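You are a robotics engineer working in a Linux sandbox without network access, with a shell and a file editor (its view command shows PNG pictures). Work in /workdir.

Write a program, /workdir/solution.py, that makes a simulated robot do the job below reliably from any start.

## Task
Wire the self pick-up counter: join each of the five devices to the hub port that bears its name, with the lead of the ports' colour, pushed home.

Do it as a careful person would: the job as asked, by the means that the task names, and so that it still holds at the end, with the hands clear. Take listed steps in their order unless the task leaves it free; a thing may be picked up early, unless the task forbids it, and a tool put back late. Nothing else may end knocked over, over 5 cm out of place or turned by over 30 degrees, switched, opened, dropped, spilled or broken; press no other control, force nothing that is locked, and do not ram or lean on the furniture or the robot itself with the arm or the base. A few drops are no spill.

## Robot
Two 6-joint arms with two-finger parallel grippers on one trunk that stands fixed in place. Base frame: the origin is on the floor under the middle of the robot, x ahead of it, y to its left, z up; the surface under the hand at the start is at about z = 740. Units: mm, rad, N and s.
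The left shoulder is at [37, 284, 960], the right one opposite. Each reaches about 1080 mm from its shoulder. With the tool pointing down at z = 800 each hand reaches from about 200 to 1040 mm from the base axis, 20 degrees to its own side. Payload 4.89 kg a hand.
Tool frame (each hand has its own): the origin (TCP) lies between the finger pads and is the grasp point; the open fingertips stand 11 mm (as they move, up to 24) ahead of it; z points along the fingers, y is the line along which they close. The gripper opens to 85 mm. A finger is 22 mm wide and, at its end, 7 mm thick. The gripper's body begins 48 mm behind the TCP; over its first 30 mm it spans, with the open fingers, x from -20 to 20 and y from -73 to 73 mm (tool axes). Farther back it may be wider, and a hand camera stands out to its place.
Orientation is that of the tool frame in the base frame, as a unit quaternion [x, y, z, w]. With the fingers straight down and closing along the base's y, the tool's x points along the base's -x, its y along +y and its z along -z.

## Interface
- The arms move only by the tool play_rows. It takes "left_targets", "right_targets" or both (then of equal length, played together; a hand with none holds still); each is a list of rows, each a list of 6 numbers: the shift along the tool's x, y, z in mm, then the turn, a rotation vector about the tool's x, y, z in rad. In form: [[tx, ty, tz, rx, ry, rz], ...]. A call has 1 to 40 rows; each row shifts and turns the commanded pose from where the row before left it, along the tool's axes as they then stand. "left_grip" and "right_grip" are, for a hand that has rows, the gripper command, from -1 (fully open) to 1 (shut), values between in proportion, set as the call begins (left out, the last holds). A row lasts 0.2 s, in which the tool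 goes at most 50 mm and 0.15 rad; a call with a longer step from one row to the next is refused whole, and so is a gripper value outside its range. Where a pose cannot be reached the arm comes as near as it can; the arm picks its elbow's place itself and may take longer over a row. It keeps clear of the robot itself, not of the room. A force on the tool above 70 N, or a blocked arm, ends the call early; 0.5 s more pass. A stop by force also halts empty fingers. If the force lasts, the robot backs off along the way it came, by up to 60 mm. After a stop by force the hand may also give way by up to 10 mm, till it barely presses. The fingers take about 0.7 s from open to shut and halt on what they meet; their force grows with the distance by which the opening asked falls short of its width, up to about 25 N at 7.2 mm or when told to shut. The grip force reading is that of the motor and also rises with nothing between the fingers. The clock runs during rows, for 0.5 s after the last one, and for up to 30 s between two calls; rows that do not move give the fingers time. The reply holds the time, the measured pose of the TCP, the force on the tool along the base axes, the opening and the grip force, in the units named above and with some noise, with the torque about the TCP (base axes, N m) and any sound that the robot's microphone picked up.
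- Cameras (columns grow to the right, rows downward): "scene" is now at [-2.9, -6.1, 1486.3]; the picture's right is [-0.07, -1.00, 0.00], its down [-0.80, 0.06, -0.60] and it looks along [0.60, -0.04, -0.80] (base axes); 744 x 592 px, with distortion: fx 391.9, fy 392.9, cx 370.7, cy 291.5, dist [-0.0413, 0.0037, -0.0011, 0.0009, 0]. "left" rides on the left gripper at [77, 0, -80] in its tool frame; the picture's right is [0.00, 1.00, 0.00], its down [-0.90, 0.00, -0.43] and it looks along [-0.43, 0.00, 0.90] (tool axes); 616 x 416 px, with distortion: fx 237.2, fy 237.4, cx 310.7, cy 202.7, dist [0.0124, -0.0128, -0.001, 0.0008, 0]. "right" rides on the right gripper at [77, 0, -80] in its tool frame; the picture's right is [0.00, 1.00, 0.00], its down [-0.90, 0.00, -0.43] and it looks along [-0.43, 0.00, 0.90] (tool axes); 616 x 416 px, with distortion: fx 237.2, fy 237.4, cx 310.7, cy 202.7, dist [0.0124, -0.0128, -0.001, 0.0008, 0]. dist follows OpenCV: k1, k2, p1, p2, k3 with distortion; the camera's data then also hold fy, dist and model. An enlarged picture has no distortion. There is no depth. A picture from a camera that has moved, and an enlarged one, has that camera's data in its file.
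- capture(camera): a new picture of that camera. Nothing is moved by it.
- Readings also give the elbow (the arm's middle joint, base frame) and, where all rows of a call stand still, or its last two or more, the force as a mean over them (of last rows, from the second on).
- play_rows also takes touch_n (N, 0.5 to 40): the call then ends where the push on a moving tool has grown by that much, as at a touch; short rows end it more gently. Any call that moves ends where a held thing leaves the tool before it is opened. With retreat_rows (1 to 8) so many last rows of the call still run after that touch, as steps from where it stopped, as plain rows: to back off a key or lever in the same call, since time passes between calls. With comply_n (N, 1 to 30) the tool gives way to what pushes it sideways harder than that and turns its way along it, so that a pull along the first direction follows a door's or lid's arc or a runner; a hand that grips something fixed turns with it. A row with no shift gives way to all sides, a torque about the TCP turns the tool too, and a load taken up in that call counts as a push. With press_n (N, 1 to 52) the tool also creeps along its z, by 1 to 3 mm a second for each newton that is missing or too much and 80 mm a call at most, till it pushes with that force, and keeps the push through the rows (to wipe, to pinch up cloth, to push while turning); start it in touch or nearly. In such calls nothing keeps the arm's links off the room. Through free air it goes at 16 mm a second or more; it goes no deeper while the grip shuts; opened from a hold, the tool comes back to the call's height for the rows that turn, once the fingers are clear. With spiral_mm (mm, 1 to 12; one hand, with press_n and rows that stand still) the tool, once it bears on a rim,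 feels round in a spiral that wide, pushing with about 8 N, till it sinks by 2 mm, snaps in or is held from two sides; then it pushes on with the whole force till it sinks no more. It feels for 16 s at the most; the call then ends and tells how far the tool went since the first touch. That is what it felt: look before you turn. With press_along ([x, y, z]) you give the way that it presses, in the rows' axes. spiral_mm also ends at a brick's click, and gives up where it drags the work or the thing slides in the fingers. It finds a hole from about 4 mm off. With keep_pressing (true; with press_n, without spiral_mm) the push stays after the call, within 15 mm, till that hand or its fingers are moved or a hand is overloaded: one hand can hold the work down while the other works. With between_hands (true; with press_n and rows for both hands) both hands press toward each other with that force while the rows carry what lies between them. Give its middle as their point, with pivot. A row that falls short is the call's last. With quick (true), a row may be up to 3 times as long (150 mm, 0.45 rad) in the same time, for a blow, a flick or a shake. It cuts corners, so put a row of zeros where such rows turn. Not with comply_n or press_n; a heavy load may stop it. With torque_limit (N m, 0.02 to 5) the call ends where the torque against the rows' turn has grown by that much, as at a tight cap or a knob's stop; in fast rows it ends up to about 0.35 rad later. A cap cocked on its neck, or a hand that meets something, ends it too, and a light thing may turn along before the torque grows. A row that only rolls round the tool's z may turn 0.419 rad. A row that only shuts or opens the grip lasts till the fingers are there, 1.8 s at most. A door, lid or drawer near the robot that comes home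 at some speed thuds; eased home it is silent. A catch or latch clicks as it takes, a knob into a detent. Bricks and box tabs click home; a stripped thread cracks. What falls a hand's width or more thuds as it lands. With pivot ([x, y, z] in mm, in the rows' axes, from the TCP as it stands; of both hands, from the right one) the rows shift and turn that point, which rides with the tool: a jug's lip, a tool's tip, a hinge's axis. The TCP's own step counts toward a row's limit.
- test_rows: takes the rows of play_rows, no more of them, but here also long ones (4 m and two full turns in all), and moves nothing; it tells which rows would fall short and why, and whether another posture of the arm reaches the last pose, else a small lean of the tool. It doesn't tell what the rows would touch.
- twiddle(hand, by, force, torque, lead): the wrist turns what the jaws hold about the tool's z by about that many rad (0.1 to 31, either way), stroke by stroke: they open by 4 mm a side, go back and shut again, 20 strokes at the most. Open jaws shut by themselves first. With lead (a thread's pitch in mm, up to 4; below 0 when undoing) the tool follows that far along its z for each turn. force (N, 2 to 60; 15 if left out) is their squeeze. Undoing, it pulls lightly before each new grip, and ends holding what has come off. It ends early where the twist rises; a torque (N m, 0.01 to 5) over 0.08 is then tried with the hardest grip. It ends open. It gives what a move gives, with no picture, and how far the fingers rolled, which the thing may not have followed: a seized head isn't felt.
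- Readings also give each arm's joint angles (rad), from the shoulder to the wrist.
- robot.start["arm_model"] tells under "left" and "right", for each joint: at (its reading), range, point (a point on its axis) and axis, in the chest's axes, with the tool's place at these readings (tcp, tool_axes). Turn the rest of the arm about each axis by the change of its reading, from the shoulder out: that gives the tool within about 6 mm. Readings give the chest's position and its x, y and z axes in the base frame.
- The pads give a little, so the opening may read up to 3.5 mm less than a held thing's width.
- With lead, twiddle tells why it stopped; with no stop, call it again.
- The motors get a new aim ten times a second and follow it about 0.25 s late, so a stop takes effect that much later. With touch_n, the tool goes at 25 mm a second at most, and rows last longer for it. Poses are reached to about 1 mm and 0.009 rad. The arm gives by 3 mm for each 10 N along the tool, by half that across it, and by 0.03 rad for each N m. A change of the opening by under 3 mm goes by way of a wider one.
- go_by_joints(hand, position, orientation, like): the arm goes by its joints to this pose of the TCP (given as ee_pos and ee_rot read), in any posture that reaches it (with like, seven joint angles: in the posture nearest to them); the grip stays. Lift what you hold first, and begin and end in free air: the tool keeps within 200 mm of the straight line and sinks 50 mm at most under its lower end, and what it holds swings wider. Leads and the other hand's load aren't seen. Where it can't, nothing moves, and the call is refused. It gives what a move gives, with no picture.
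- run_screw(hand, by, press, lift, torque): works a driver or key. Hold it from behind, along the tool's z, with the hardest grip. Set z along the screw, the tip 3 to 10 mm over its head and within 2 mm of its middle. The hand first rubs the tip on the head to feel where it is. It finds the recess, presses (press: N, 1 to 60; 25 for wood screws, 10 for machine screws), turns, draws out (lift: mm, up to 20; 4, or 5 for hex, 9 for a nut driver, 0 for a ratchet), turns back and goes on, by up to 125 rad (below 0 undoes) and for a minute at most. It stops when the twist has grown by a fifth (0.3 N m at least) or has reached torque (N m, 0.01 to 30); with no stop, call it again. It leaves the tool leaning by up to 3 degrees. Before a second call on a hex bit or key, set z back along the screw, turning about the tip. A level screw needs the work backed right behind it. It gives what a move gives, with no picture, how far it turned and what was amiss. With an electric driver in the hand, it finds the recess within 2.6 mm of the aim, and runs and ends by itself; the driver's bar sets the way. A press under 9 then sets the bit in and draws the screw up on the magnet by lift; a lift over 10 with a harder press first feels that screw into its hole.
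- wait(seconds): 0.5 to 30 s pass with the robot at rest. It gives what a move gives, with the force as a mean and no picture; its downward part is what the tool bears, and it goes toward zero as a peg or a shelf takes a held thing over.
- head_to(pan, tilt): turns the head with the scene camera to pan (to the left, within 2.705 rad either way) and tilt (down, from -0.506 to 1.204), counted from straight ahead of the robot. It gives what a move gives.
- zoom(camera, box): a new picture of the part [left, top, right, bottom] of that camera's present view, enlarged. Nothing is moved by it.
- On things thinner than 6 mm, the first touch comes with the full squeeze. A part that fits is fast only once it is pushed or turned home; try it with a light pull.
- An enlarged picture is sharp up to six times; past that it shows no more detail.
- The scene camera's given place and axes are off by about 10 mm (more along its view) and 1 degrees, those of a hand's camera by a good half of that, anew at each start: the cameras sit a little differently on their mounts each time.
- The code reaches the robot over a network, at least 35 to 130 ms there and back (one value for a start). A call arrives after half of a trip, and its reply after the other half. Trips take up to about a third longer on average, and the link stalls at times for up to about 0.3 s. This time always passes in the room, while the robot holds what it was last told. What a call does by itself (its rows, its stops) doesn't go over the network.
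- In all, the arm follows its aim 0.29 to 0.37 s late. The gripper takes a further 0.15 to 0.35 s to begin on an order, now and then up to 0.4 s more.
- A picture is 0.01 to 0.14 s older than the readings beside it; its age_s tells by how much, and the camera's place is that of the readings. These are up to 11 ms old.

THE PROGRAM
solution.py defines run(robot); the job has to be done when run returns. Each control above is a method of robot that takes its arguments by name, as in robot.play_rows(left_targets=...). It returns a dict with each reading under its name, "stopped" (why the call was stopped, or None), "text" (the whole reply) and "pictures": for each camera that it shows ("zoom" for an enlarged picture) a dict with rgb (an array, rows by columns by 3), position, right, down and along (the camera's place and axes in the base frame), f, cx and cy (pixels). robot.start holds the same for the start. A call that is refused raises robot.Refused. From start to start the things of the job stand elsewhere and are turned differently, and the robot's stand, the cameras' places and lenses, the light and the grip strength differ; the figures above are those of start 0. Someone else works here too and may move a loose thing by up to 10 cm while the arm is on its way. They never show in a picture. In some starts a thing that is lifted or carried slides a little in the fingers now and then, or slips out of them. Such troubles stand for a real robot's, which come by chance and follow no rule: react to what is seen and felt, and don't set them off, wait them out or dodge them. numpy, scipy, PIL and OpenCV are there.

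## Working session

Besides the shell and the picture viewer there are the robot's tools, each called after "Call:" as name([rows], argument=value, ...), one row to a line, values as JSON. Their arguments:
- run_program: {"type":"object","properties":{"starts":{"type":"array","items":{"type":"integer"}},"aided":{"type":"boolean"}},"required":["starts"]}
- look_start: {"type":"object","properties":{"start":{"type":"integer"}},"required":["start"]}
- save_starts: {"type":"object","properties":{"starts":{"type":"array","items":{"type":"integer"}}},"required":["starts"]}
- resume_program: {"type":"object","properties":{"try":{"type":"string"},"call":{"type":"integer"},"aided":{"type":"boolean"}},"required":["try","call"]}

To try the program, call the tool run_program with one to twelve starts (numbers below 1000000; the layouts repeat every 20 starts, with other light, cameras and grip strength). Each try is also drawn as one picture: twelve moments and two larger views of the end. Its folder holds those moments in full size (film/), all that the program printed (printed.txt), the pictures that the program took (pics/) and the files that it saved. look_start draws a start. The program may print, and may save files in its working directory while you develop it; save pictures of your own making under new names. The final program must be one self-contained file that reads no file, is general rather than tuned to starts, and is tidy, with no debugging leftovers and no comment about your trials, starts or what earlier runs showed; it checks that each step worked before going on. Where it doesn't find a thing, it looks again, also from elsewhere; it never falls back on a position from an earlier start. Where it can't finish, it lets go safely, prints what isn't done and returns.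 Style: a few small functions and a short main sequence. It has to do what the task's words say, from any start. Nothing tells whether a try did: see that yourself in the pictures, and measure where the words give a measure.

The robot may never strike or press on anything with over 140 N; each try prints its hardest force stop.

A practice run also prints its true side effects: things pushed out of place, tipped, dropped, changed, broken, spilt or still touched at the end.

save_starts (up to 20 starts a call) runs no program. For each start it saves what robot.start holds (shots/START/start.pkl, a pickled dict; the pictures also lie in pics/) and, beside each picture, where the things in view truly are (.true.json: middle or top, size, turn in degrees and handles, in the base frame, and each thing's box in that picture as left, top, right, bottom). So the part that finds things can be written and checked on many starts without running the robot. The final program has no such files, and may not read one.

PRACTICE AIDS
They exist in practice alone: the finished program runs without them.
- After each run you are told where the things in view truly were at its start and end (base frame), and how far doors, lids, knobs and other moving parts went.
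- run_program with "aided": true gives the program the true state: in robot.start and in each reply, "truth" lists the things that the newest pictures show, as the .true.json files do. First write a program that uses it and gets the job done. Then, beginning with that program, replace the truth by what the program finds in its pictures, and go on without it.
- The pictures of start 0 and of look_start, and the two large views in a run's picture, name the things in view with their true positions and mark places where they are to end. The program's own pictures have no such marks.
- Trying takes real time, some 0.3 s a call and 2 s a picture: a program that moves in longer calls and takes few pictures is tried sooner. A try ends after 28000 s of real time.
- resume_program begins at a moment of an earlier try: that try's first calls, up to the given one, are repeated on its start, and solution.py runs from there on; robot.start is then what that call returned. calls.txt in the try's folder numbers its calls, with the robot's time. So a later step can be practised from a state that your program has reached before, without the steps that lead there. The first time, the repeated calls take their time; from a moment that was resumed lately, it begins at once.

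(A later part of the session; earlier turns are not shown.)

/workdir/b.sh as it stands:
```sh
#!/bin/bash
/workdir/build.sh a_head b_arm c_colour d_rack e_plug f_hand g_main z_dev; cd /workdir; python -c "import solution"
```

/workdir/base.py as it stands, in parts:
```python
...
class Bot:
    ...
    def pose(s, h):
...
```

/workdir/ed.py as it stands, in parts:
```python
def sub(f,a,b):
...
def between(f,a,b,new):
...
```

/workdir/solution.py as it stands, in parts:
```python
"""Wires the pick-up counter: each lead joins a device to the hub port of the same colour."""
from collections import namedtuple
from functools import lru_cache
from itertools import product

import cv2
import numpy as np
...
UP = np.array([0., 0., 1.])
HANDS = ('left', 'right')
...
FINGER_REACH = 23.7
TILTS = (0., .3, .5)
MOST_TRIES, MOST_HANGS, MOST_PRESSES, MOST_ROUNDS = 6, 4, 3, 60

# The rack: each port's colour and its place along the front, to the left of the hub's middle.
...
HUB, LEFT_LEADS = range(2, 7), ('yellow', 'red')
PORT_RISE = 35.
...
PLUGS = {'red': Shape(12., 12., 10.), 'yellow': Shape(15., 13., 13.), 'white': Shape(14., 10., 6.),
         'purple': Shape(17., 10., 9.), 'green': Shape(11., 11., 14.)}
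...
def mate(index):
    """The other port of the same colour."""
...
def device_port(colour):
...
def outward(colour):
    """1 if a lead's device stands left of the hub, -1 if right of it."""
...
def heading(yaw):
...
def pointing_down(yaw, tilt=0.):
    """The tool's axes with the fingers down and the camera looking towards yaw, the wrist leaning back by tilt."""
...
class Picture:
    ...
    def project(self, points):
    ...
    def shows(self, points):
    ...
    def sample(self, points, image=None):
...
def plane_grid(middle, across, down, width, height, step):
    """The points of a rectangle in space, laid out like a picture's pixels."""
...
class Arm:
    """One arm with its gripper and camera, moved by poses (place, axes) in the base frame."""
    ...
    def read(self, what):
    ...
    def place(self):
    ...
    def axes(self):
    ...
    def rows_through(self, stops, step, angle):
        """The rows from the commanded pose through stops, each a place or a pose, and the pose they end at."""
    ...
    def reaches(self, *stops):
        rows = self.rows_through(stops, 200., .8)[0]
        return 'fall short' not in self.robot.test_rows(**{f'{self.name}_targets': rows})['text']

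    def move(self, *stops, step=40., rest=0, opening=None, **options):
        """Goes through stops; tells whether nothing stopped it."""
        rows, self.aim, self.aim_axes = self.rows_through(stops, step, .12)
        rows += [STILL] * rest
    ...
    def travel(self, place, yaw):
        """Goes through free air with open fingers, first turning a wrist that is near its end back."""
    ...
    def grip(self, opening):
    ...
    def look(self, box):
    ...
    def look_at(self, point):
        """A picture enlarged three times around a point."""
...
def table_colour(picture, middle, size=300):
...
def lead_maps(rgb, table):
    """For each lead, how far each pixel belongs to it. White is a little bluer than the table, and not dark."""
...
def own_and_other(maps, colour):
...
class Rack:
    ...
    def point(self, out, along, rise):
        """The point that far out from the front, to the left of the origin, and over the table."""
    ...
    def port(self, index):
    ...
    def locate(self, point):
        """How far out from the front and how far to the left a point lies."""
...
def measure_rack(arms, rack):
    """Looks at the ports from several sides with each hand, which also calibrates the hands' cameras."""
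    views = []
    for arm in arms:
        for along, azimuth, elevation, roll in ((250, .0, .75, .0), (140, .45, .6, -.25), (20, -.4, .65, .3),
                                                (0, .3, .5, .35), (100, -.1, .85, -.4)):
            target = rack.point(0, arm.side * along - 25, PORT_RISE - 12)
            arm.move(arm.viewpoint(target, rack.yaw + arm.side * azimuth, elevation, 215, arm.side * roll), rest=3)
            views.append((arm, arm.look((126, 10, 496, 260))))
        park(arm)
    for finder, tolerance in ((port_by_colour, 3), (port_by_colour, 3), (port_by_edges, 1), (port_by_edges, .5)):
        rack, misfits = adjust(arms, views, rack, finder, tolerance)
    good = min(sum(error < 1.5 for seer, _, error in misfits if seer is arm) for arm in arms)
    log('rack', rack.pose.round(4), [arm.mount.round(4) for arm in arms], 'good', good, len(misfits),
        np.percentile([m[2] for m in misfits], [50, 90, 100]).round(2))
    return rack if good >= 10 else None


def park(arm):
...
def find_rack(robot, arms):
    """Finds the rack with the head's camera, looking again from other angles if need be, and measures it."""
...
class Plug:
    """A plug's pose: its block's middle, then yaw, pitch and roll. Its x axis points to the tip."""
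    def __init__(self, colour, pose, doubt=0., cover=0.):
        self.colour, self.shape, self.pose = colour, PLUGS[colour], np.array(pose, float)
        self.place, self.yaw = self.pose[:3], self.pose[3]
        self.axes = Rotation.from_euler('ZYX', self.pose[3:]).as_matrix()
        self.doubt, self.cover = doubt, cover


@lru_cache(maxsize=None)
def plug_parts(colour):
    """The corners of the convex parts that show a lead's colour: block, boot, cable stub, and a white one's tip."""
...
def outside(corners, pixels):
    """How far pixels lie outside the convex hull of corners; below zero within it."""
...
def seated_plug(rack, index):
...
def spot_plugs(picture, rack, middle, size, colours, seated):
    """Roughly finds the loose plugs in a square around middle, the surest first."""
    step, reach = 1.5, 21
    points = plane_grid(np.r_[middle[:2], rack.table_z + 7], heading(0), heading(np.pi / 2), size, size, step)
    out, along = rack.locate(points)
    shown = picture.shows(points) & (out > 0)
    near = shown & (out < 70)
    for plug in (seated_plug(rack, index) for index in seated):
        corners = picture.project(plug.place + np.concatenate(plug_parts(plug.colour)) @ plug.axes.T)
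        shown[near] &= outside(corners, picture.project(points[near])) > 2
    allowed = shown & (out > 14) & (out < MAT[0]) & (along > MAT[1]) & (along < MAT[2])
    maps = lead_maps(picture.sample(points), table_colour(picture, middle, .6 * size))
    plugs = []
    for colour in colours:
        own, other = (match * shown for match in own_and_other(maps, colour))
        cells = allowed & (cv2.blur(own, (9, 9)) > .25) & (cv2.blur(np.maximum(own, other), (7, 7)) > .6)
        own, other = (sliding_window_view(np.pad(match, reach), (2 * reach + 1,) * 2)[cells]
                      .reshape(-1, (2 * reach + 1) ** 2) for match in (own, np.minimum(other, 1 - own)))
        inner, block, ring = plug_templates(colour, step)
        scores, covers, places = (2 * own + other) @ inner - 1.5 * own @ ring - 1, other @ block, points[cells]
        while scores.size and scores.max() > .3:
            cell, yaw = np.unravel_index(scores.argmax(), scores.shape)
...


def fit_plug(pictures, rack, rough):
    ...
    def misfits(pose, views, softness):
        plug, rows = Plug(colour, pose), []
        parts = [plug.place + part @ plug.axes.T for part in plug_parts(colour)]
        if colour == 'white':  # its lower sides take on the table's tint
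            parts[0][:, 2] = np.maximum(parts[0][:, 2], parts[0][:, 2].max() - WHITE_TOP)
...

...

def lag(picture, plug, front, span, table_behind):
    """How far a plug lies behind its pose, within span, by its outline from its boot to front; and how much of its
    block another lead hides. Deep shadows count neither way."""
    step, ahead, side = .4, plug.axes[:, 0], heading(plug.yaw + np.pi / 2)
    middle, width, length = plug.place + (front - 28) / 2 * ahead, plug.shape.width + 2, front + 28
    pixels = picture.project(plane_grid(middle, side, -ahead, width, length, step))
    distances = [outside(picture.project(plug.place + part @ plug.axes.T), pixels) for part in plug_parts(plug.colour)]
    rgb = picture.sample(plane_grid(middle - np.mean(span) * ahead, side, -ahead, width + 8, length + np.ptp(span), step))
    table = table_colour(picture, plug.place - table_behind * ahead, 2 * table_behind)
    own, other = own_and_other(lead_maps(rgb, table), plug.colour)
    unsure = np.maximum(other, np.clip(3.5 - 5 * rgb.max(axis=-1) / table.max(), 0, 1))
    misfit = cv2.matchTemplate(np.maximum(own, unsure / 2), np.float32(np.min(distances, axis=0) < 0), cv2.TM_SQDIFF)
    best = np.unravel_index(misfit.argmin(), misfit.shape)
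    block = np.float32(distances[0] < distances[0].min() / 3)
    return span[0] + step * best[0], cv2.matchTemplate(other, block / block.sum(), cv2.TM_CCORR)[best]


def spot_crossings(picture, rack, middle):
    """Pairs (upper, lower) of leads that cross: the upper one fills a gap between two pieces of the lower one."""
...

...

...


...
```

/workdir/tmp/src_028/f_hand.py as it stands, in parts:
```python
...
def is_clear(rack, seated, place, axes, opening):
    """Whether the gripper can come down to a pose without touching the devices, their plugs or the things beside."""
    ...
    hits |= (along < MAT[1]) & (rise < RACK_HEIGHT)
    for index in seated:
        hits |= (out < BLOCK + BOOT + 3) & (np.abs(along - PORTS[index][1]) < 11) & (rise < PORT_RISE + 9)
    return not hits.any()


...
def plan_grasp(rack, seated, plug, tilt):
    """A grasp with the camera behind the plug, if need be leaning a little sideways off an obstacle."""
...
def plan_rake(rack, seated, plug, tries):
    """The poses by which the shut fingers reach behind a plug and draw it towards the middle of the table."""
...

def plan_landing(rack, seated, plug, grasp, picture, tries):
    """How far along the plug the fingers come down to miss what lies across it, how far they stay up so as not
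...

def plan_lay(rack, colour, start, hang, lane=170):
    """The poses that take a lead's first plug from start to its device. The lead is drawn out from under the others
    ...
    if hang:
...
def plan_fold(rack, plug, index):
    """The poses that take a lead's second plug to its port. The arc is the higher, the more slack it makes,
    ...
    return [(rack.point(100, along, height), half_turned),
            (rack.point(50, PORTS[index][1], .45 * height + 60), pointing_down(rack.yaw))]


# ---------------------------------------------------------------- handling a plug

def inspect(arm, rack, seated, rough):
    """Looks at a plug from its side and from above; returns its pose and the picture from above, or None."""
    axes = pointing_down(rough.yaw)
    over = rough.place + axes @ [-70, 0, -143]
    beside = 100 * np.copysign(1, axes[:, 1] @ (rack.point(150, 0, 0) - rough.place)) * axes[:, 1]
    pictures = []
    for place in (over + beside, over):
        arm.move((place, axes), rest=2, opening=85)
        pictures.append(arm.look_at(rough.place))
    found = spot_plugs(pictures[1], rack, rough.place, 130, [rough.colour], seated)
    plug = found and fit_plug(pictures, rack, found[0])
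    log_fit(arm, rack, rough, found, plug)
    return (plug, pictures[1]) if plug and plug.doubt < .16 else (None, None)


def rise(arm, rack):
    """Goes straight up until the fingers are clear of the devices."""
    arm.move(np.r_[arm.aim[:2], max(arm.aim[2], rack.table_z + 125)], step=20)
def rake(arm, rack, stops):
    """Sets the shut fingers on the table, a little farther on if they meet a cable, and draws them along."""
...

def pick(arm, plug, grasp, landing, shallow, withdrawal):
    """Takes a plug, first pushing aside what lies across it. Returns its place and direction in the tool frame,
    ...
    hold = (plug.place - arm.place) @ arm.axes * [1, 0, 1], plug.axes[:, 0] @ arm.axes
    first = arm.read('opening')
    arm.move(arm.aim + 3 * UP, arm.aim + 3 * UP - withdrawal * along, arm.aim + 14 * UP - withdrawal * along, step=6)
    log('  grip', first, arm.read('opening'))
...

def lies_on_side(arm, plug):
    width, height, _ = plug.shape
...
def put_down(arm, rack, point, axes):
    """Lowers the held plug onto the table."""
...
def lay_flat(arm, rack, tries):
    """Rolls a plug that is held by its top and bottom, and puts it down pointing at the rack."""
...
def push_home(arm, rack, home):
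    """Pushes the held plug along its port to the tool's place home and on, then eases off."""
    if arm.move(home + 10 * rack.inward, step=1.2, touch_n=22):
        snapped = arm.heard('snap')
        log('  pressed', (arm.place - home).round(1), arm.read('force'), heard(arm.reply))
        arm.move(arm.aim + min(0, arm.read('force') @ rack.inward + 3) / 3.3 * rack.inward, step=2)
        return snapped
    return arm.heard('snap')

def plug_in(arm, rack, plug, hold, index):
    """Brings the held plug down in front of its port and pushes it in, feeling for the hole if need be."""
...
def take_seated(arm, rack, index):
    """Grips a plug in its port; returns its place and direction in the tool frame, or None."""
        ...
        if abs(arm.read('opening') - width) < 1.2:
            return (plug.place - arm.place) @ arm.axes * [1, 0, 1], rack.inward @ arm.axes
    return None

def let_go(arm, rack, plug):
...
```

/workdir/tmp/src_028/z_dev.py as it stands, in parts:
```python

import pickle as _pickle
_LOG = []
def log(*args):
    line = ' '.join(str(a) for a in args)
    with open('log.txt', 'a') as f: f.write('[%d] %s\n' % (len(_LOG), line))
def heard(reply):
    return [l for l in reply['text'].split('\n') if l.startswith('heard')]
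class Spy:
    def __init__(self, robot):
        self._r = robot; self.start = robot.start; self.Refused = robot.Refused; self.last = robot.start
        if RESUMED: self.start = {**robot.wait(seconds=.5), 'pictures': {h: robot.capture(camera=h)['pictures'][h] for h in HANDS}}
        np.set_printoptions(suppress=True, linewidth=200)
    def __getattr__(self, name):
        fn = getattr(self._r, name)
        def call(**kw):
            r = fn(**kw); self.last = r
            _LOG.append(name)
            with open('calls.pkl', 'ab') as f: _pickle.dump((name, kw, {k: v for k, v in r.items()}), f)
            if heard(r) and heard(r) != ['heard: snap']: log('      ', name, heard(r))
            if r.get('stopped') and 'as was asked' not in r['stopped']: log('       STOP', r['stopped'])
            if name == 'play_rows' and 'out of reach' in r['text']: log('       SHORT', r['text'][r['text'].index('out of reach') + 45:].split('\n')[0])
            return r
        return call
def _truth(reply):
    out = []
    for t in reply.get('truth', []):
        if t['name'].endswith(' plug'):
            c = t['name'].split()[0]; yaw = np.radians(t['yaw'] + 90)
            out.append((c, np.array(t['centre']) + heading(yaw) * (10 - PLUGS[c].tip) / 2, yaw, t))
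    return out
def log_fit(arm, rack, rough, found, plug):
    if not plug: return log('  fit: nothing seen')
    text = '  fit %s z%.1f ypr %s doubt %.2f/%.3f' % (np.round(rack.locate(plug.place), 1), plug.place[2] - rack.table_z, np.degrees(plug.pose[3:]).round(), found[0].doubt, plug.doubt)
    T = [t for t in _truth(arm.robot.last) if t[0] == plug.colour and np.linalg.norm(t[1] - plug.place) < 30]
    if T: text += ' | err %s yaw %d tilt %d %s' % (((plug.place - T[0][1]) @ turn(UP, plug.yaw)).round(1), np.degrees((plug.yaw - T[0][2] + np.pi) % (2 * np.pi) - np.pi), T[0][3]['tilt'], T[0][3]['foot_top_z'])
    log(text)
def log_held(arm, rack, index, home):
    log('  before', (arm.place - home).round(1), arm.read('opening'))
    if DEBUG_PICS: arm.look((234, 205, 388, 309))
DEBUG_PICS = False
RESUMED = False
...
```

```bash
cd /workdir && python - <<'E'
from ed import *
import re
# ---- head
sub('a_head', "MOST_TRIES, MOST_HANGS, MOST_PRESSES, MOST_ROUNDS = 6, 4, 3, 60\n", "MOST_TRIES, MOST_ROUNDS, MOST_CHECKS = 6, 45, 4\nHANG_LANES = (170., 150., 185., 160.)\n")
sub('a_head', '''"""Wires the pick-up counter: each lead joins a device to the hub port of the same colour."""
''', '''"""Wires the pick-up counter: each lead joins a device to the hub port of the same colour.

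The hand cameras find the rack and the plugs. A lead's first plug is drawn outward and goes into its device,
its second one is folded back to the hub. The table is looked over after every step. Units are mm, rad and N.
"""
''')
# ---- arm
sub('b_arm', '''        rows = self.rows_through(stops, 200., .8)[0]
        return 'fall short' not in self.robot.test_rows(**{f'{self.name}_targets': rows})['text']
''', '''        rows = self.rows_through(stops, 200., .8)[0]
        try:
            return 'fall short' not in self.robot.test_rows(**{f'{self.name}_targets': rows})['text']
        except self.robot.Refused:
            return False
''')
# ---- rack
sub('d_rack', '''    log('rack', rack.pose.round(4), [arm.mount.round(4) for arm in arms], 'good', good, len(misfits),
        np.percentile([m[2] for m in misfits], [50, 90, 100]).round(2))
''', '')
# ---- plug
between('e_plug', 'def lag(', 'def spot_crossings', '''def lag(picture, plug, front, span, table_behind):
    """How far a plug lies behind its pose, within span, by its outline from its boot to front; and how much of its
    block another lead hides. Deep shadows count neither way."""
    step, ahead, side = .4, plug.axes[:, 0], heading(plug.yaw + np.pi / 2)
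    middle, width, length = plug.place + (front - 28) / 2 * ahead, plug.shape.width + 2, front + 28
    pixels = picture.project(plane_grid(middle, side, -ahead, width, length, step))
    distances = [outside(picture.project(part), pixels) for part in plug.parts()]
    searched = plane_grid(middle - np.mean(span) * ahead, side, -ahead, width + 8, length + np.ptp(span), step)
    rgb, table = picture.sample(searched), table_colour(picture, plug.place - table_behind * ahead, 2 * table_behind)
    own, other = own_and_other(lead_maps(rgb, table), plug.colour)
    unsure = np.maximum(other, np.clip(3.5 - 5 * rgb.max(axis=-1) / table.max(), 0, 1))
    outline, block = np.float32(np.min(distances, axis=0) < 0), np.float32(distances[0] < distances[0].min() / 3)
    misfit = cv2.matchTemplate(np.maximum(own, unsure / 2), outline, cv2.TM_SQDIFF)
    best = np.unravel_index(misfit.argmin(), misfit.shape)
    return span[0] + step * best[0], cv2.matchTemplate(other, block / block.sum(), cv2.TM_CCORR)[best]


''')
sub('e_plug', '''        self.doubt, self.cover = doubt, cover
''', '''        self.doubt, self.cover = doubt, cover

    def parts(self):
        return [self.place + part @ self.axes.T for part in plug_parts(self.colour)]
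''')
sub('e_plug', '''    for plug in (seated_plug(rack, index) for index in seated):
        corners = picture.project(plug.place + np.concatenate(plug_parts(plug.colour)) @ plug.axes.T)
''', '''    for index in seated:
        corners = picture.project(np.concatenate(seated_plug(rack, index).parts()))
''')
sub('e_plug', '''        plug, rows = Plug(colour, pose), []
        parts = [plug.place + part @ plug.axes.T for part in plug_parts(colour)]
''', '''        parts, rows = Plug(colour, pose).parts(), []
''')
# ---- hand
between('f_hand', 'def plan_landing(', 'def plan_lay(', '''def read_clutter(picture, rack, plug):
    """What lies at each mm along a plug, from 63 mm behind its middle to 57 mm ahead: whether another lead crosses
    there, and how much cable and how much of a thicker thing lie beside it."""
    width, _, tip = plug.shape
    along = heading(plug.yaw)
    points = plane_grid(plug.place + 3 * UP - 3 * along, along, heading(plug.yaw + np.pi / 2), 120, width + 32, 1.)
    maps = lead_maps(picture.sample(points), table_colour(picture, plug.place, 120))
    maps['white'][16:-16, 76:int(80 + tip)] = 0  # the plug's own metal tip
    anything, sides = np.max(list(maps.values()), axis=0), np.r_[:14, -14:0]

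    def crosses(match):
        goes_on = np.convolve(match[sides[5:-5]].mean(axis=0), np.ones(15), 'same') > 1
        return goes_on & (match[19:-19].mean(axis=0) > .35)

    across = np.any([crosses(match) for colour, match in maps.items() if colour != plug.colour], axis=0)
    across[:49] &= maps[plug.colour][14:-14, :49].sum(axis=0) < 2.5  # but not under the plug's own cable
    thick = cv2.morphologyEx(anything, cv2.MORPH_OPEN, np.ones((8, 8)))
    return across, anything[sides[5:-5]].mean(axis=0), thick[sides].mean(axis=0)


def plan_landing(rack, seated, plug, grasp, picture, tries):
    """How far along the plug the fingers come down to miss what lies across it, how far they stay up so as not
    to catch a cable beside it, and how far they then draw it back so that its tip lifts nothing."""
    (place, axes), (width, _, tip) = grasp, plug.shape
    across, beside, thick = read_clutter(picture, rack, plug)
    clutter = np.convolve(across + beside + 5 * thick, np.ones(27), 'same')
    shifts = [shift for shift in range(-44, 45, 2)
              if is_clear(rack, seated, place + shift * heading(plug.yaw), axes, width + 10)]
    second = any(PORTS[index][0] == plug.colour for index in seated)

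    def cost(shift):
        trapped = 3 * across[47:60 + shift].sum() * (shift > 0) + 6 * second * across[27:min(71 + shift, 60)].sum()
        return clutter[60 + shift] + trapped + abs(shift) / 12 + tries ** 2 * np.sin(shift / 9 + 2 * tries)

    landing = min(shifts, key=cost)
    covered = np.flatnonzero(across[:int(80 + tip)] & (np.arange(80 + tip) >= min(47, 60 + landing)))
    withdrawal = min(85 + tip - covered[0], 4 - min(shifts)) if covered.size else 0
    clearance = (place + FINGER_REACH * axes[:, 2])[2] - rack.table_z
    crowded = landing or beside[47:74].max() > .08
    return landing, max(0, 5.3 - clearance) if crowded else 0, withdrawal


''')
sub('f_hand', "def plan_lay(rack, colour, start, hang, lane=170):", "def plan_lay(rack, colour, start, hang, lane=HANG_LANES[0]):")
sub('f_hand', '''            (rack.point(50, PORTS[index][1], .45 * height + 60), pointing_down(rack.yaw))]

''', '''            (rack.point(50, PORTS[index][1], .45 * height + 60), pointing_down(rack.yaw))]


def plan_carry(rack, seated, plug):
    """The port for a plug, the side of the hand that suits best, and the poses on the way there."""
    index, side = device_port(plug.colour), outward(plug.colour)
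    if index not in seated and mate(index) not in seated:
        points_inward = side * heading(plug.yaw) @ rack.left < -.3
        return index, side, plan_lay(rack, plug.colour, plug.place, hang=points_inward)
    index = mate(index) if index in seated else index
    return index, plug.place[1] + rack.port(index)[1], plan_fold(rack, plug, index)


def reachable_grasp(arm, rack, seated, plug):
    """The most upright grasp by which this arm can take a plug all the way to its port, or None."""
    index, _, stops = plan_carry(rack, seated, plug)
    grasps = filter(None, (plan_grasp(rack, seated, plug, tilt) for tilt in TILTS))
    return next(((place, axes) for place, axes in grasps
                 if arm.reaches((place + 95 * UP, axes), place - 8 * rack.inward, place + 55 * UP, *stops,
                                rack.point(17, PORTS[index][1], 55))), None)

''')
s=open('src/f_hand.py').read()
s=re.sub(r"\n *log(_\w+)?\(.*", "", s).replace("    first = arm.read('opening')\n","")
open('src/f_hand.py','w').write(s)
between('f_hand', 'def pick(', 'def lies_on_side', '''def close_in(arm, plug, grasp, landing):
    """Brings the open fingers down around a plug, pushing aside what lies across it; tells whether they got there."""
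    (place, axes), along = grasp, heading(plug.yaw)
    start = place + landing * along
    arm.move((start + 95 * UP, axes), opening=plug.shape.width + 10)
    arm.move((start + 22 * UP, axes), step=20)
    if np.linalg.norm(arm.place - start - 22 * UP) > 8:
        return False
    arm.move(start, step=5, touch_n=10)
    if arm.place[2] > start[2] + 4:
        return False
    if landing:
        arm.move(place - 5 * np.sign(landing) * along, place, step=4, touch_n=12)
    return True


def pick(arm, plug, grasp, landing, shallow, withdrawal):
    """Takes a plug and lifts it a little. Returns its place and direction in the tool frame, or None if the fingers
    hold anything other than just the plug."""
    (width, height, _), along = plug.shape, heading(plug.yaw)
    if not close_in(arm, plug, (grasp[0] + shallow * UP, grasp[1]), landing):
        return None
    arm.grip(0)
    offset, direction = hold_of(arm, plug)
    drawn_back = arm.aim - withdrawal * along
    arm.move(arm.aim + 3 * UP, drawn_back + 3 * UP, drawn_back + 14 * UP, step=6)
    if height - 1.5 < arm.read('opening') < width + .95:
        if lies_on_side(arm, plug):
            return offset, direction
        held = Plug(plug.colour, np.r_[arm.place + arm.axes @ offset, plug.pose[3:5], 0])
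        slid, hidden = lag(arm.look_at(held.place - 20 * along), held, 22, (-22, 16), 45)
        if abs(slid) < 8 and hidden < .2:
            return offset - slid * direction * (slid < -3), direction
    arm.move(arm.aim - 12 * UP, step=7)
    return None


def hold_of(arm, plug):
    """A plug's place and direction in the tool frame, once the fingers have centred it."""
    return (plug.place - arm.place) @ arm.axes * [1, 0, 1], plug.axes[:, 0] @ arm.axes


''')
sub('f_hand', "            return (plug.place - arm.place) @ arm.axes * [1, 0, 1], rack.inward @ arm.axes\n", "            return hold_of(arm, plug)\n")
sub('f_hand', '''    """Pushes the held plug along its port to the tool's place home and on, then eases off."""
    if arm.move(home + 10 * rack.inward, step=1.2, touch_n=22):
        snapped = arm.heard('snap')
        arm.move(arm.aim + min(0, arm.read('force') @ rack.inward + 3) / 3.3 * rack.inward, step=2)
        return snapped
    return arm.heard('snap')
''', '''    """Pushes the held plug along its port to the tool's place home and on; tells whether it snapped in."""
    still_pressing = arm.move(home + 10 * rack.inward, step=1.2, touch_n=22)
    snapped = arm.heard('snap')
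    if still_pressing:
        arm.move(arm.aim + min(0, arm.read('force') @ rack.inward + 3) / 3.3 * rack.inward, step=2)
    return snapped
''')
open('src/g_main.py','w').write('''# ---------------------------------------------------------------- looking over the table

def shows_plugged(picture, rack, index):
    colour, along = PORTS[index]
    width, height, _ = PLUGS[colour]
    points = plane_grid(rack.point(18, along, PORT_RISE + height / 2), rack.left, rack.inward, width - 6, 12, 1.)
    if not picture.shows(points).all():
        return False
    return lead_maps(picture.sample(points), table_colour(picture, rack.point(130, along, 0)))[colour].mean() > .5


def overlook(arms, rack, out, shift):
    """A picture of each half of the table, with the point under the hand that took it; the left one first."""
    views = {}
    for arm in sorted(arms, key=lambda arm: arm.side * arm.place[1]):
        middle = rack.point(out, arm.side * 205 - 20 + shift, 0)
        arm.travel(middle + 310 * UP, rack.yaw)
        views[arm.name] = arm.look((118, 0, 503, 260)), middle
    return [views[name] for name in HANDS]


def survey(arms, rack, seated, shift):
    """Returns the ports that still hold their plugs, the loose plugs, and the leads that lie under another."""
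    views = overlook(arms, rack, 145, shift)
    seated = {index for index in seated if any(shows_plugged(picture, rack, index) for picture, _ in views)}
    colours = {colour for index, (colour, _) in enumerate(PORTS) if index not in seated}
    seen = [plug for picture, middle in views for plug in spot_plugs(picture, rack, middle, 600, colours, seated)]
    plugs = []
    for plug in sorted(seen, key=lambda plug: plug.doubt):
        if all(other.colour != plug.colour or np.linalg.norm(other.place - plug.place) > 22 for other in plugs):
            plugs.append(plug)
    crossings = {pair for picture, middle in views for pair in spot_crossings(picture, rack, middle)}
    return seated, plugs, {lower for upper, lower in crossings if upper in colours and upper not in LEFT_LEADS}


def standing_out(arms, rack, seated):
    """The ports whose plugs, seen from straight above, are in but not home."""
    (left, _), (right, _) = overlook(arms, rack, -45, 0)
    return {index for index in seated
            if lag(left if PORTS[index][1] > -20 else right, seated_plug(rack, index), 0, (-4, 12), 90)[0] > 1.9}


# ---------------------------------------------------------------- the job

def choose_plug(rack, plugs, covered, tries):
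    """Yellow, then red, then the leads to the right from the rack outward, but an upper one before a lower one and
    one at the table's edge before its neighbour. A lead's outer plug goes first, unless it is hard to take."""
    def cost(plug):
        lane = np.mean([rack.locate(other.place)[0] for other in plugs if other.colour == plug.colour])
        order = 2 + min(lane, 220 - lane / 10) / 100 + 2 * (plug.colour in covered)
        order = LEFT_LEADS.index(plug.colour) if plug.colour in LEFT_LEADS else order
        ahead = outward(plug.colour) * rack.locate(plug.place)[1]
        trouble = .3 * plug.cover + .1 * tries(plug) + 30 * max(0, plug.doubt - .4)
        return order + .25 * (ahead < 0) - .0006 * max(ahead, 0) + trouble

    return min((plug for plug in plugs if tries(plug) < MOST_TRIES), key=cost, default=None)


def arm_for(arms, side, suits):
    """The arm on that side if it suits, else the other one, else None. The arm that is not needed is parked."""
    for arm, other in (arms, arms[::-1])[::1 if side > 0 else -1]:
        park(other)
        if suits(arm):
            return arm
    return None


def bring_in(arms, rack, seated, plug, tries):
    """Rakes a plug that can't be taken where it lies towards the middle of the table."""
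    stops = plan_rake(rack, seated, plug, tries)
    arm = stops and arm_for(arms, plug.place[1], lambda arm: arm.reaches(*stops))
    if arm:
        rake(arm, rack, stops)


def deliver(arm, rack, plug, hold, index, stops):
    """Carries the held plug through stops and plugs it in, or else puts it down; returns the ports it filled."""
    if arm.move(*stops, step=20) and plug_in(arm, rack, plug, hold, index):
        return {index}
    if arm.read('opening') > 5:
        along = np.clip(rack.locate(arm.place)[1], -380, 300)
        put_down(arm, rack, rack.point(105, along, 0), pointing_down(rack.yaw))
    return set()


def wire(arms, rack, seated, rough, tries):
    """Tries to put one loose plug into its port, or else to make it easier to take; returns the ports now filled."""
    _, side, _ = plan_carry(rack, seated, rough)
    arm = arm_for(arms, side, lambda arm: reachable_grasp(arm, rack, seated, rough))
    plug, picture = inspect(arm, rack, seated, rough) if arm else (rough, None)
    grasp = arm and plug and reachable_grasp(arm, rack, seated, plug)
    if grasp:
        hold = pick(arm, plug, grasp, *plan_landing(rack, seated, plug, grasp, picture, tries))
        if hold and lies_on_side(arm, plug):
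            lay_flat(arm, rack, tries)
        elif hold:
            index, _, stops = plan_carry(rack, seated, plug)
            seated = seated | deliver(arm, rack, plug, hold, index, [arm.aim + 40 * UP, *stops])
        let_go(arm, rack, plug)
    elif plug:
        bring_in(arms, rack, seated, plug, tries)
    return seated


def lay_afresh(arms, rack, seated, index, lane):
    """Brings back the free end of a lead: pulls its other plug, lays the lead down anew and plugs that in again."""
    plug = seated_plug(rack, index)
    stops = plan_lay(rack, plug.colour, plug.place, True, lane)
    over = plug.place + 20 * UP, pointing_down(rack.yaw)
    arm = arm_for(arms, outward(plug.colour), lambda arm: arm.reaches(over, *stops))
    if arm:
        hold = take_seated(arm, rack, index)
        if hold and arm.move(arm.aim - 30 * rack.inward, step=3):
            seated = seated | deliver(arm, rack, plug, hold, device_port(plug.colour), stops)
        let_go(arm, rack, plug)
    return seated


def press_again(arms, rack, index):
    """Pushes a plug that stands in its port home."""
    plug = seated_plug(rack, index)
    arm = arm_for(arms, plug.place[1], lambda arm: arm.reaches((plug.place + 20 * UP, pointing_down(rack.yaw))))
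    if arm:
        if take_seated(arm, rack, index):
            push_home(arm, rack, arm.aim)
        let_go(arm, rack, plug)


def wire_all(arms, rack, seated):
    """Takes one plug after another, looking over the table each time, and finishes a lead before it begins the next;
    returns the ports that hold their plugs."""
    failed, hung, stalled = [], [], 0

    def tries(plug):
        alone = any(PORTS[index][0] == plug.colour for index in seated)
        return sum(other.colour == plug.colour and (alone or np.linalg.norm(other.place - plug.place) < 70)
                   for other in failed)

    for _ in range(MOST_ROUNDS):
        seated, plugs, covered = survey(arms, rack, seated, (0, 45, -45)[stalled % 3])
        half_done = next((index for index in seated
                          if mate(index) not in seated and hung.count(index) < len(HANG_LANES)), None)
        wanted = [plug for plug in plugs if half_done is None or plug.colour == PORTS[half_done][0]]
        plug = choose_plug(rack, wanted, covered, tries)
        if half_done is not None and stalled > (2 if plug else 0):
            seated = lay_afresh(arms, rack, seated, half_done, HANG_LANES[hung.count(half_done)])
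            hung, failed, stalled = hung + [half_done], [], 0
        elif plug:
            before, seated = seated, wire(arms, rack, seated, plug, tries(plug))
            failed = [other for other in failed + [plug] if seated == before or other.colour != plug.colour]
            stalled = stalled + 1 if seated == before else 0
        elif len(seated) == len(PORTS) or stalled > 2:
            break
        else:
            stalled += 1
    return seated


def report(home):
    missing = [f'{colour} at the {"hub" if index in HUB else "device"}'
               for index, (colour, _) in enumerate(PORTS) if index not in home]
    print('Not plugged home: ' + ', '.join(missing) if missing else 'All five leads are plugged in.')


def run(robot):
    arms = [Arm(robot, name) for name in HANDS]
    rack = find_rack(robot, arms)
    if rack is None:
        print('Not done: the ports were not found, and no lead is plugged in.')
        return
    seated, loose = set(), set()
    for _ in range(MOST_CHECKS):
        for index in loose:
            press_again(arms, rack, index)
        seated = wire_all(arms, rack, seated)
        loose = standing_out(arms, rack, seated)
        if len(seated - loose) == len(PORTS):
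            break
    for arm in arms:
        park(arm)
    report(seated - loose)
''')
open('src/z_dev.py','w').write('''

import pickle as _pickle
_LOG = []
def log(*args):
    line = ' '.join(str(a) for a in args)
    with open('log.txt', 'a') as f: f.write('[%d] %s\\n' % (len(_LOG), line))
def heard(reply):
    return [l for l in reply['text'].split('\\n') if l.startswith('heard')]
class Spy:
    def __init__(self, robot):
        self._r = robot; self.start = robot.start; self.Refused = robot.Refused; self.last = robot.start
        np.set_printoptions(suppress=True, linewidth=200)
    def __getattr__(self, name):
        fn = getattr(self._r, name)
        def call(**kw):
            r = fn(**kw); self.last = r
            _LOG.append(name)
            with open('calls.pkl', 'ab') as f: _pickle.dump((name, kw, {k: v for k, v in r.items()}), f)
            if 'spiral_mm' in kw: log('  spiral', heard(r))
            elif heard(r) and heard(r) != ['heard: snap']: log('      ', name, heard(r))
            if r.get('stopped') and 'as was asked' not in r['stopped']: log('       STOP', r['stopped'])
            if name == 'play_rows' and 'out of reach' in r['text']: log('       SHORT', r['text'][r['text'].index('out of reach') + 45:].split('\\n')[0])
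            return r
        return call
def _wrap(name, before=None, after=None):
    fn = globals()[name]
    def call(*a, **k):
        if before: before(*a)
        r = fn(*a, **k)
        if after: after(r, *a)
        return r
    globals()[name] = call
_run, _S = run, {}
def run(robot): _run(Spy(robot))
def _rack(r, robot, arms):
    if r: _pickle.dump((r.pose, [a.mount for a in arms]), open('calib.pkl', 'wb'))
_wrap('find_rack', after=_rack)
_wrap('adjust', after=lambda r, arms, views, rack, finder, tol: tol < 1 and log('rack', r[0].pose.round(3), 'good', min(sum(e < 1.5 for s, _, e in r[1] if s is a) for a in arms), len(r[1]), np.percentile([m[2] for m in r[1]] or [0], [50, 90, 100]).round(2)))
_wrap('survey', after=lambda r, arms, rack, *a: log('SURVEY', sorted(r[0]), 'under:' + ''.join(c[0] for c in r[2]), ' '.join('%s(%d,%d,%d d%.2f%s)' % (p.colour[0], *rack.locate(p.place), np.degrees(p.yaw), p.doubt, ' c%.2f' % p.cover if p.cover > .03 else '') for p in r[1])))
_wrap('wire', before=lambda arms, rack, seated, rough, tries: log('PLUG', rough.colour, np.round(rack.locate(rough.place)), 'tries', tries, (plan_carry(rack, seated, rough)[0], 'D' * (len(plan_carry(rack, seated, rough)[2]) > 7))))
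_wrap('lay_afresh', before=lambda arms, rack, seated, index, lane: log('PLUG', 'hang', index))
_wrap('press_again', before=lambda arms, rack, index: log('PLUG', 'press', index))
_wrap('inspect', after=lambda r, arm, rack, *a: log('  fit %s %s z%.1f ypr %s doubt %.3f' % (arm.name, np.round(rack.locate(r[0].place), 1), r[0].place[2] - rack.table_z, np.degrees(r[0].pose[3:]).round(), r[0].doubt) if r[0] else '  fit: nothing seen'))
_wrap('plan_landing', after=lambda r, *a: log('  down', r[0], round(r[1], 1), 'W%d' % r[2] if r[2] else '') or (r[0] and log('  ploughed')))
_wrap('close_in', after=lambda r, *a: r or log('  blocked'))
_wrap('pick', after=lambda r, arm, *a: log('  grip', arm.read('opening')) or r or log('  rejected'))
_wrap('lag', after=lambda r, pic, plug, front, *a: log('  slid %.1f' % r[0], 'HIDDEN %.2f' % r[1] if r[1] > .1 else '') if front else _S.setdefault('gaps', []).append(round(float(r[0]), 1)))
_wrap('standing_out', after=lambda *a: log('GAPS', _S.pop('gaps', [])))
_wrap('push_home', after=lambda r, arm, rack, home: log('  push', (arm.place - home).round(1), 'SNAP' if r else ''))
_wrap('take_seated', after=lambda r, arm, *a: log('  took', arm.read('opening')))
_wrap('rake', after=lambda *a: log('  raked'))
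_wrap('lay_flat', before=lambda *a: log('  ONSIDE'))
''')
open('f.sh','w').write('#!/bin/bash\n/workdir/build.sh a_head b_arm c_colour d_rack e_plug f_hand g_main; cd /workdir; python -c "import solution"\n')
E
chmod +x f.sh; ./f.sh; grep -n 'log' solution.py | grep -v 'np.log'; awk 'length>120{print FILENAME":"FNR": "length}' solution.py; python -m pyflakes solution.py 2>&1 | head; wc -l solution.py; ./b.sh; sed -n '/^def rake/,/^def close_in/p;/^def plug_in/,$p' src/f_hand.py
```

```text
210:# Each colour against the table top, as log(red / green) and log(blue / green).
517:        return np.any([cv2.morphologyEx(np.uint8(mask), cv2.MORPH_CLOSE, line) for line in lines], axis=0)
521:        mask = cv2.morphologyEx(np.uint8(match > .5), cv2.MORPH_OPEN, np.ones((2, 2)))
603:    thick = cv2.morphologyEx(anything, cv2.MORPH_OPEN, np.ones((8, 8)))
python3.13: No module named pyflakes
1001 solution.py
def rake(arm, rack, stops):
    """Sets the shut fingers on the table, a little farther on if they meet a cable, and draws them along."""
    over, (start, _), (end, _), _ = stops
    if arm.move(over, opening=0) and arm.move(start + 25 * UP, step=20):
        if not arm.move(start, step=5, touch_n=5):
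            start = start + .14 * (end - start)
            arm.move(arm.aim + 6 * UP, start + 12 * UP, step=6)
            arm.move(start, step=5, touch_n=5)
        arm.move(arm.aim + end - start + UP, step=5, touch_n=15)
    rise(arm, rack)


def close_in(arm, plug, grasp, landing):
def plug_in(arm, rack, plug, hold, index):
    """Brings the held plug down in front of its port and pushes it in, feeling for the hole if need be."""
    offset, direction = hold
    axes = pointing_down(rack.yaw, np.arctan2(direction[2], -direction[0]))
    home = seated_plug(rack, index).place - axes @ offset
    before = home - (plug.shape.tip + 5) * rack.inward
    if not (arm.move((before - 12 * rack.inward, axes), step=14) and arm.move(before, step=4, rest=1)):
        return False
    snapped = push_home(arm, rack, home)
    if not snapped and arm.read('opening') > 5:
        arm.move(arm.aim - 2 * rack.inward, step=2)
        arm.move(rest=3, press_n=24, press_along=(rack.inward @ axes).tolist(), spiral_mm=6)
        snapped = arm.heard('snap')
    if not snapped:
        arm.move(arm.aim - 30 * rack.inward, step=4)
    return snapped


def take_seated(arm, rack, index):
    """Grips a plug in its port; returns its place and direction in the tool frame, or None."""
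    plug = seated_plug(rack, index)
    width, height, _ = plug.shape
    place = plug.place - 3 * rack.inward + (FINGER_REACH + 2 - height / 2) * UP
    arm.move((place + 95 * UP, pointing_down(rack.yaw)), opening=width + 10)
    arm.move(place + 22 * UP, step=20)
    if arm.move(place, step=5, touch_n=6):
        arm.grip(0)
        arm.move(rest=2)
        if abs(arm.read('opening') - width) < 1.2:
            return hold_of(arm, plug)
    return None


def let_go(arm, rack, plug):
    arm.grip(max(arm.read('opening') + 4, plug.shape.width + 9))
    rise(arm, rack)
```

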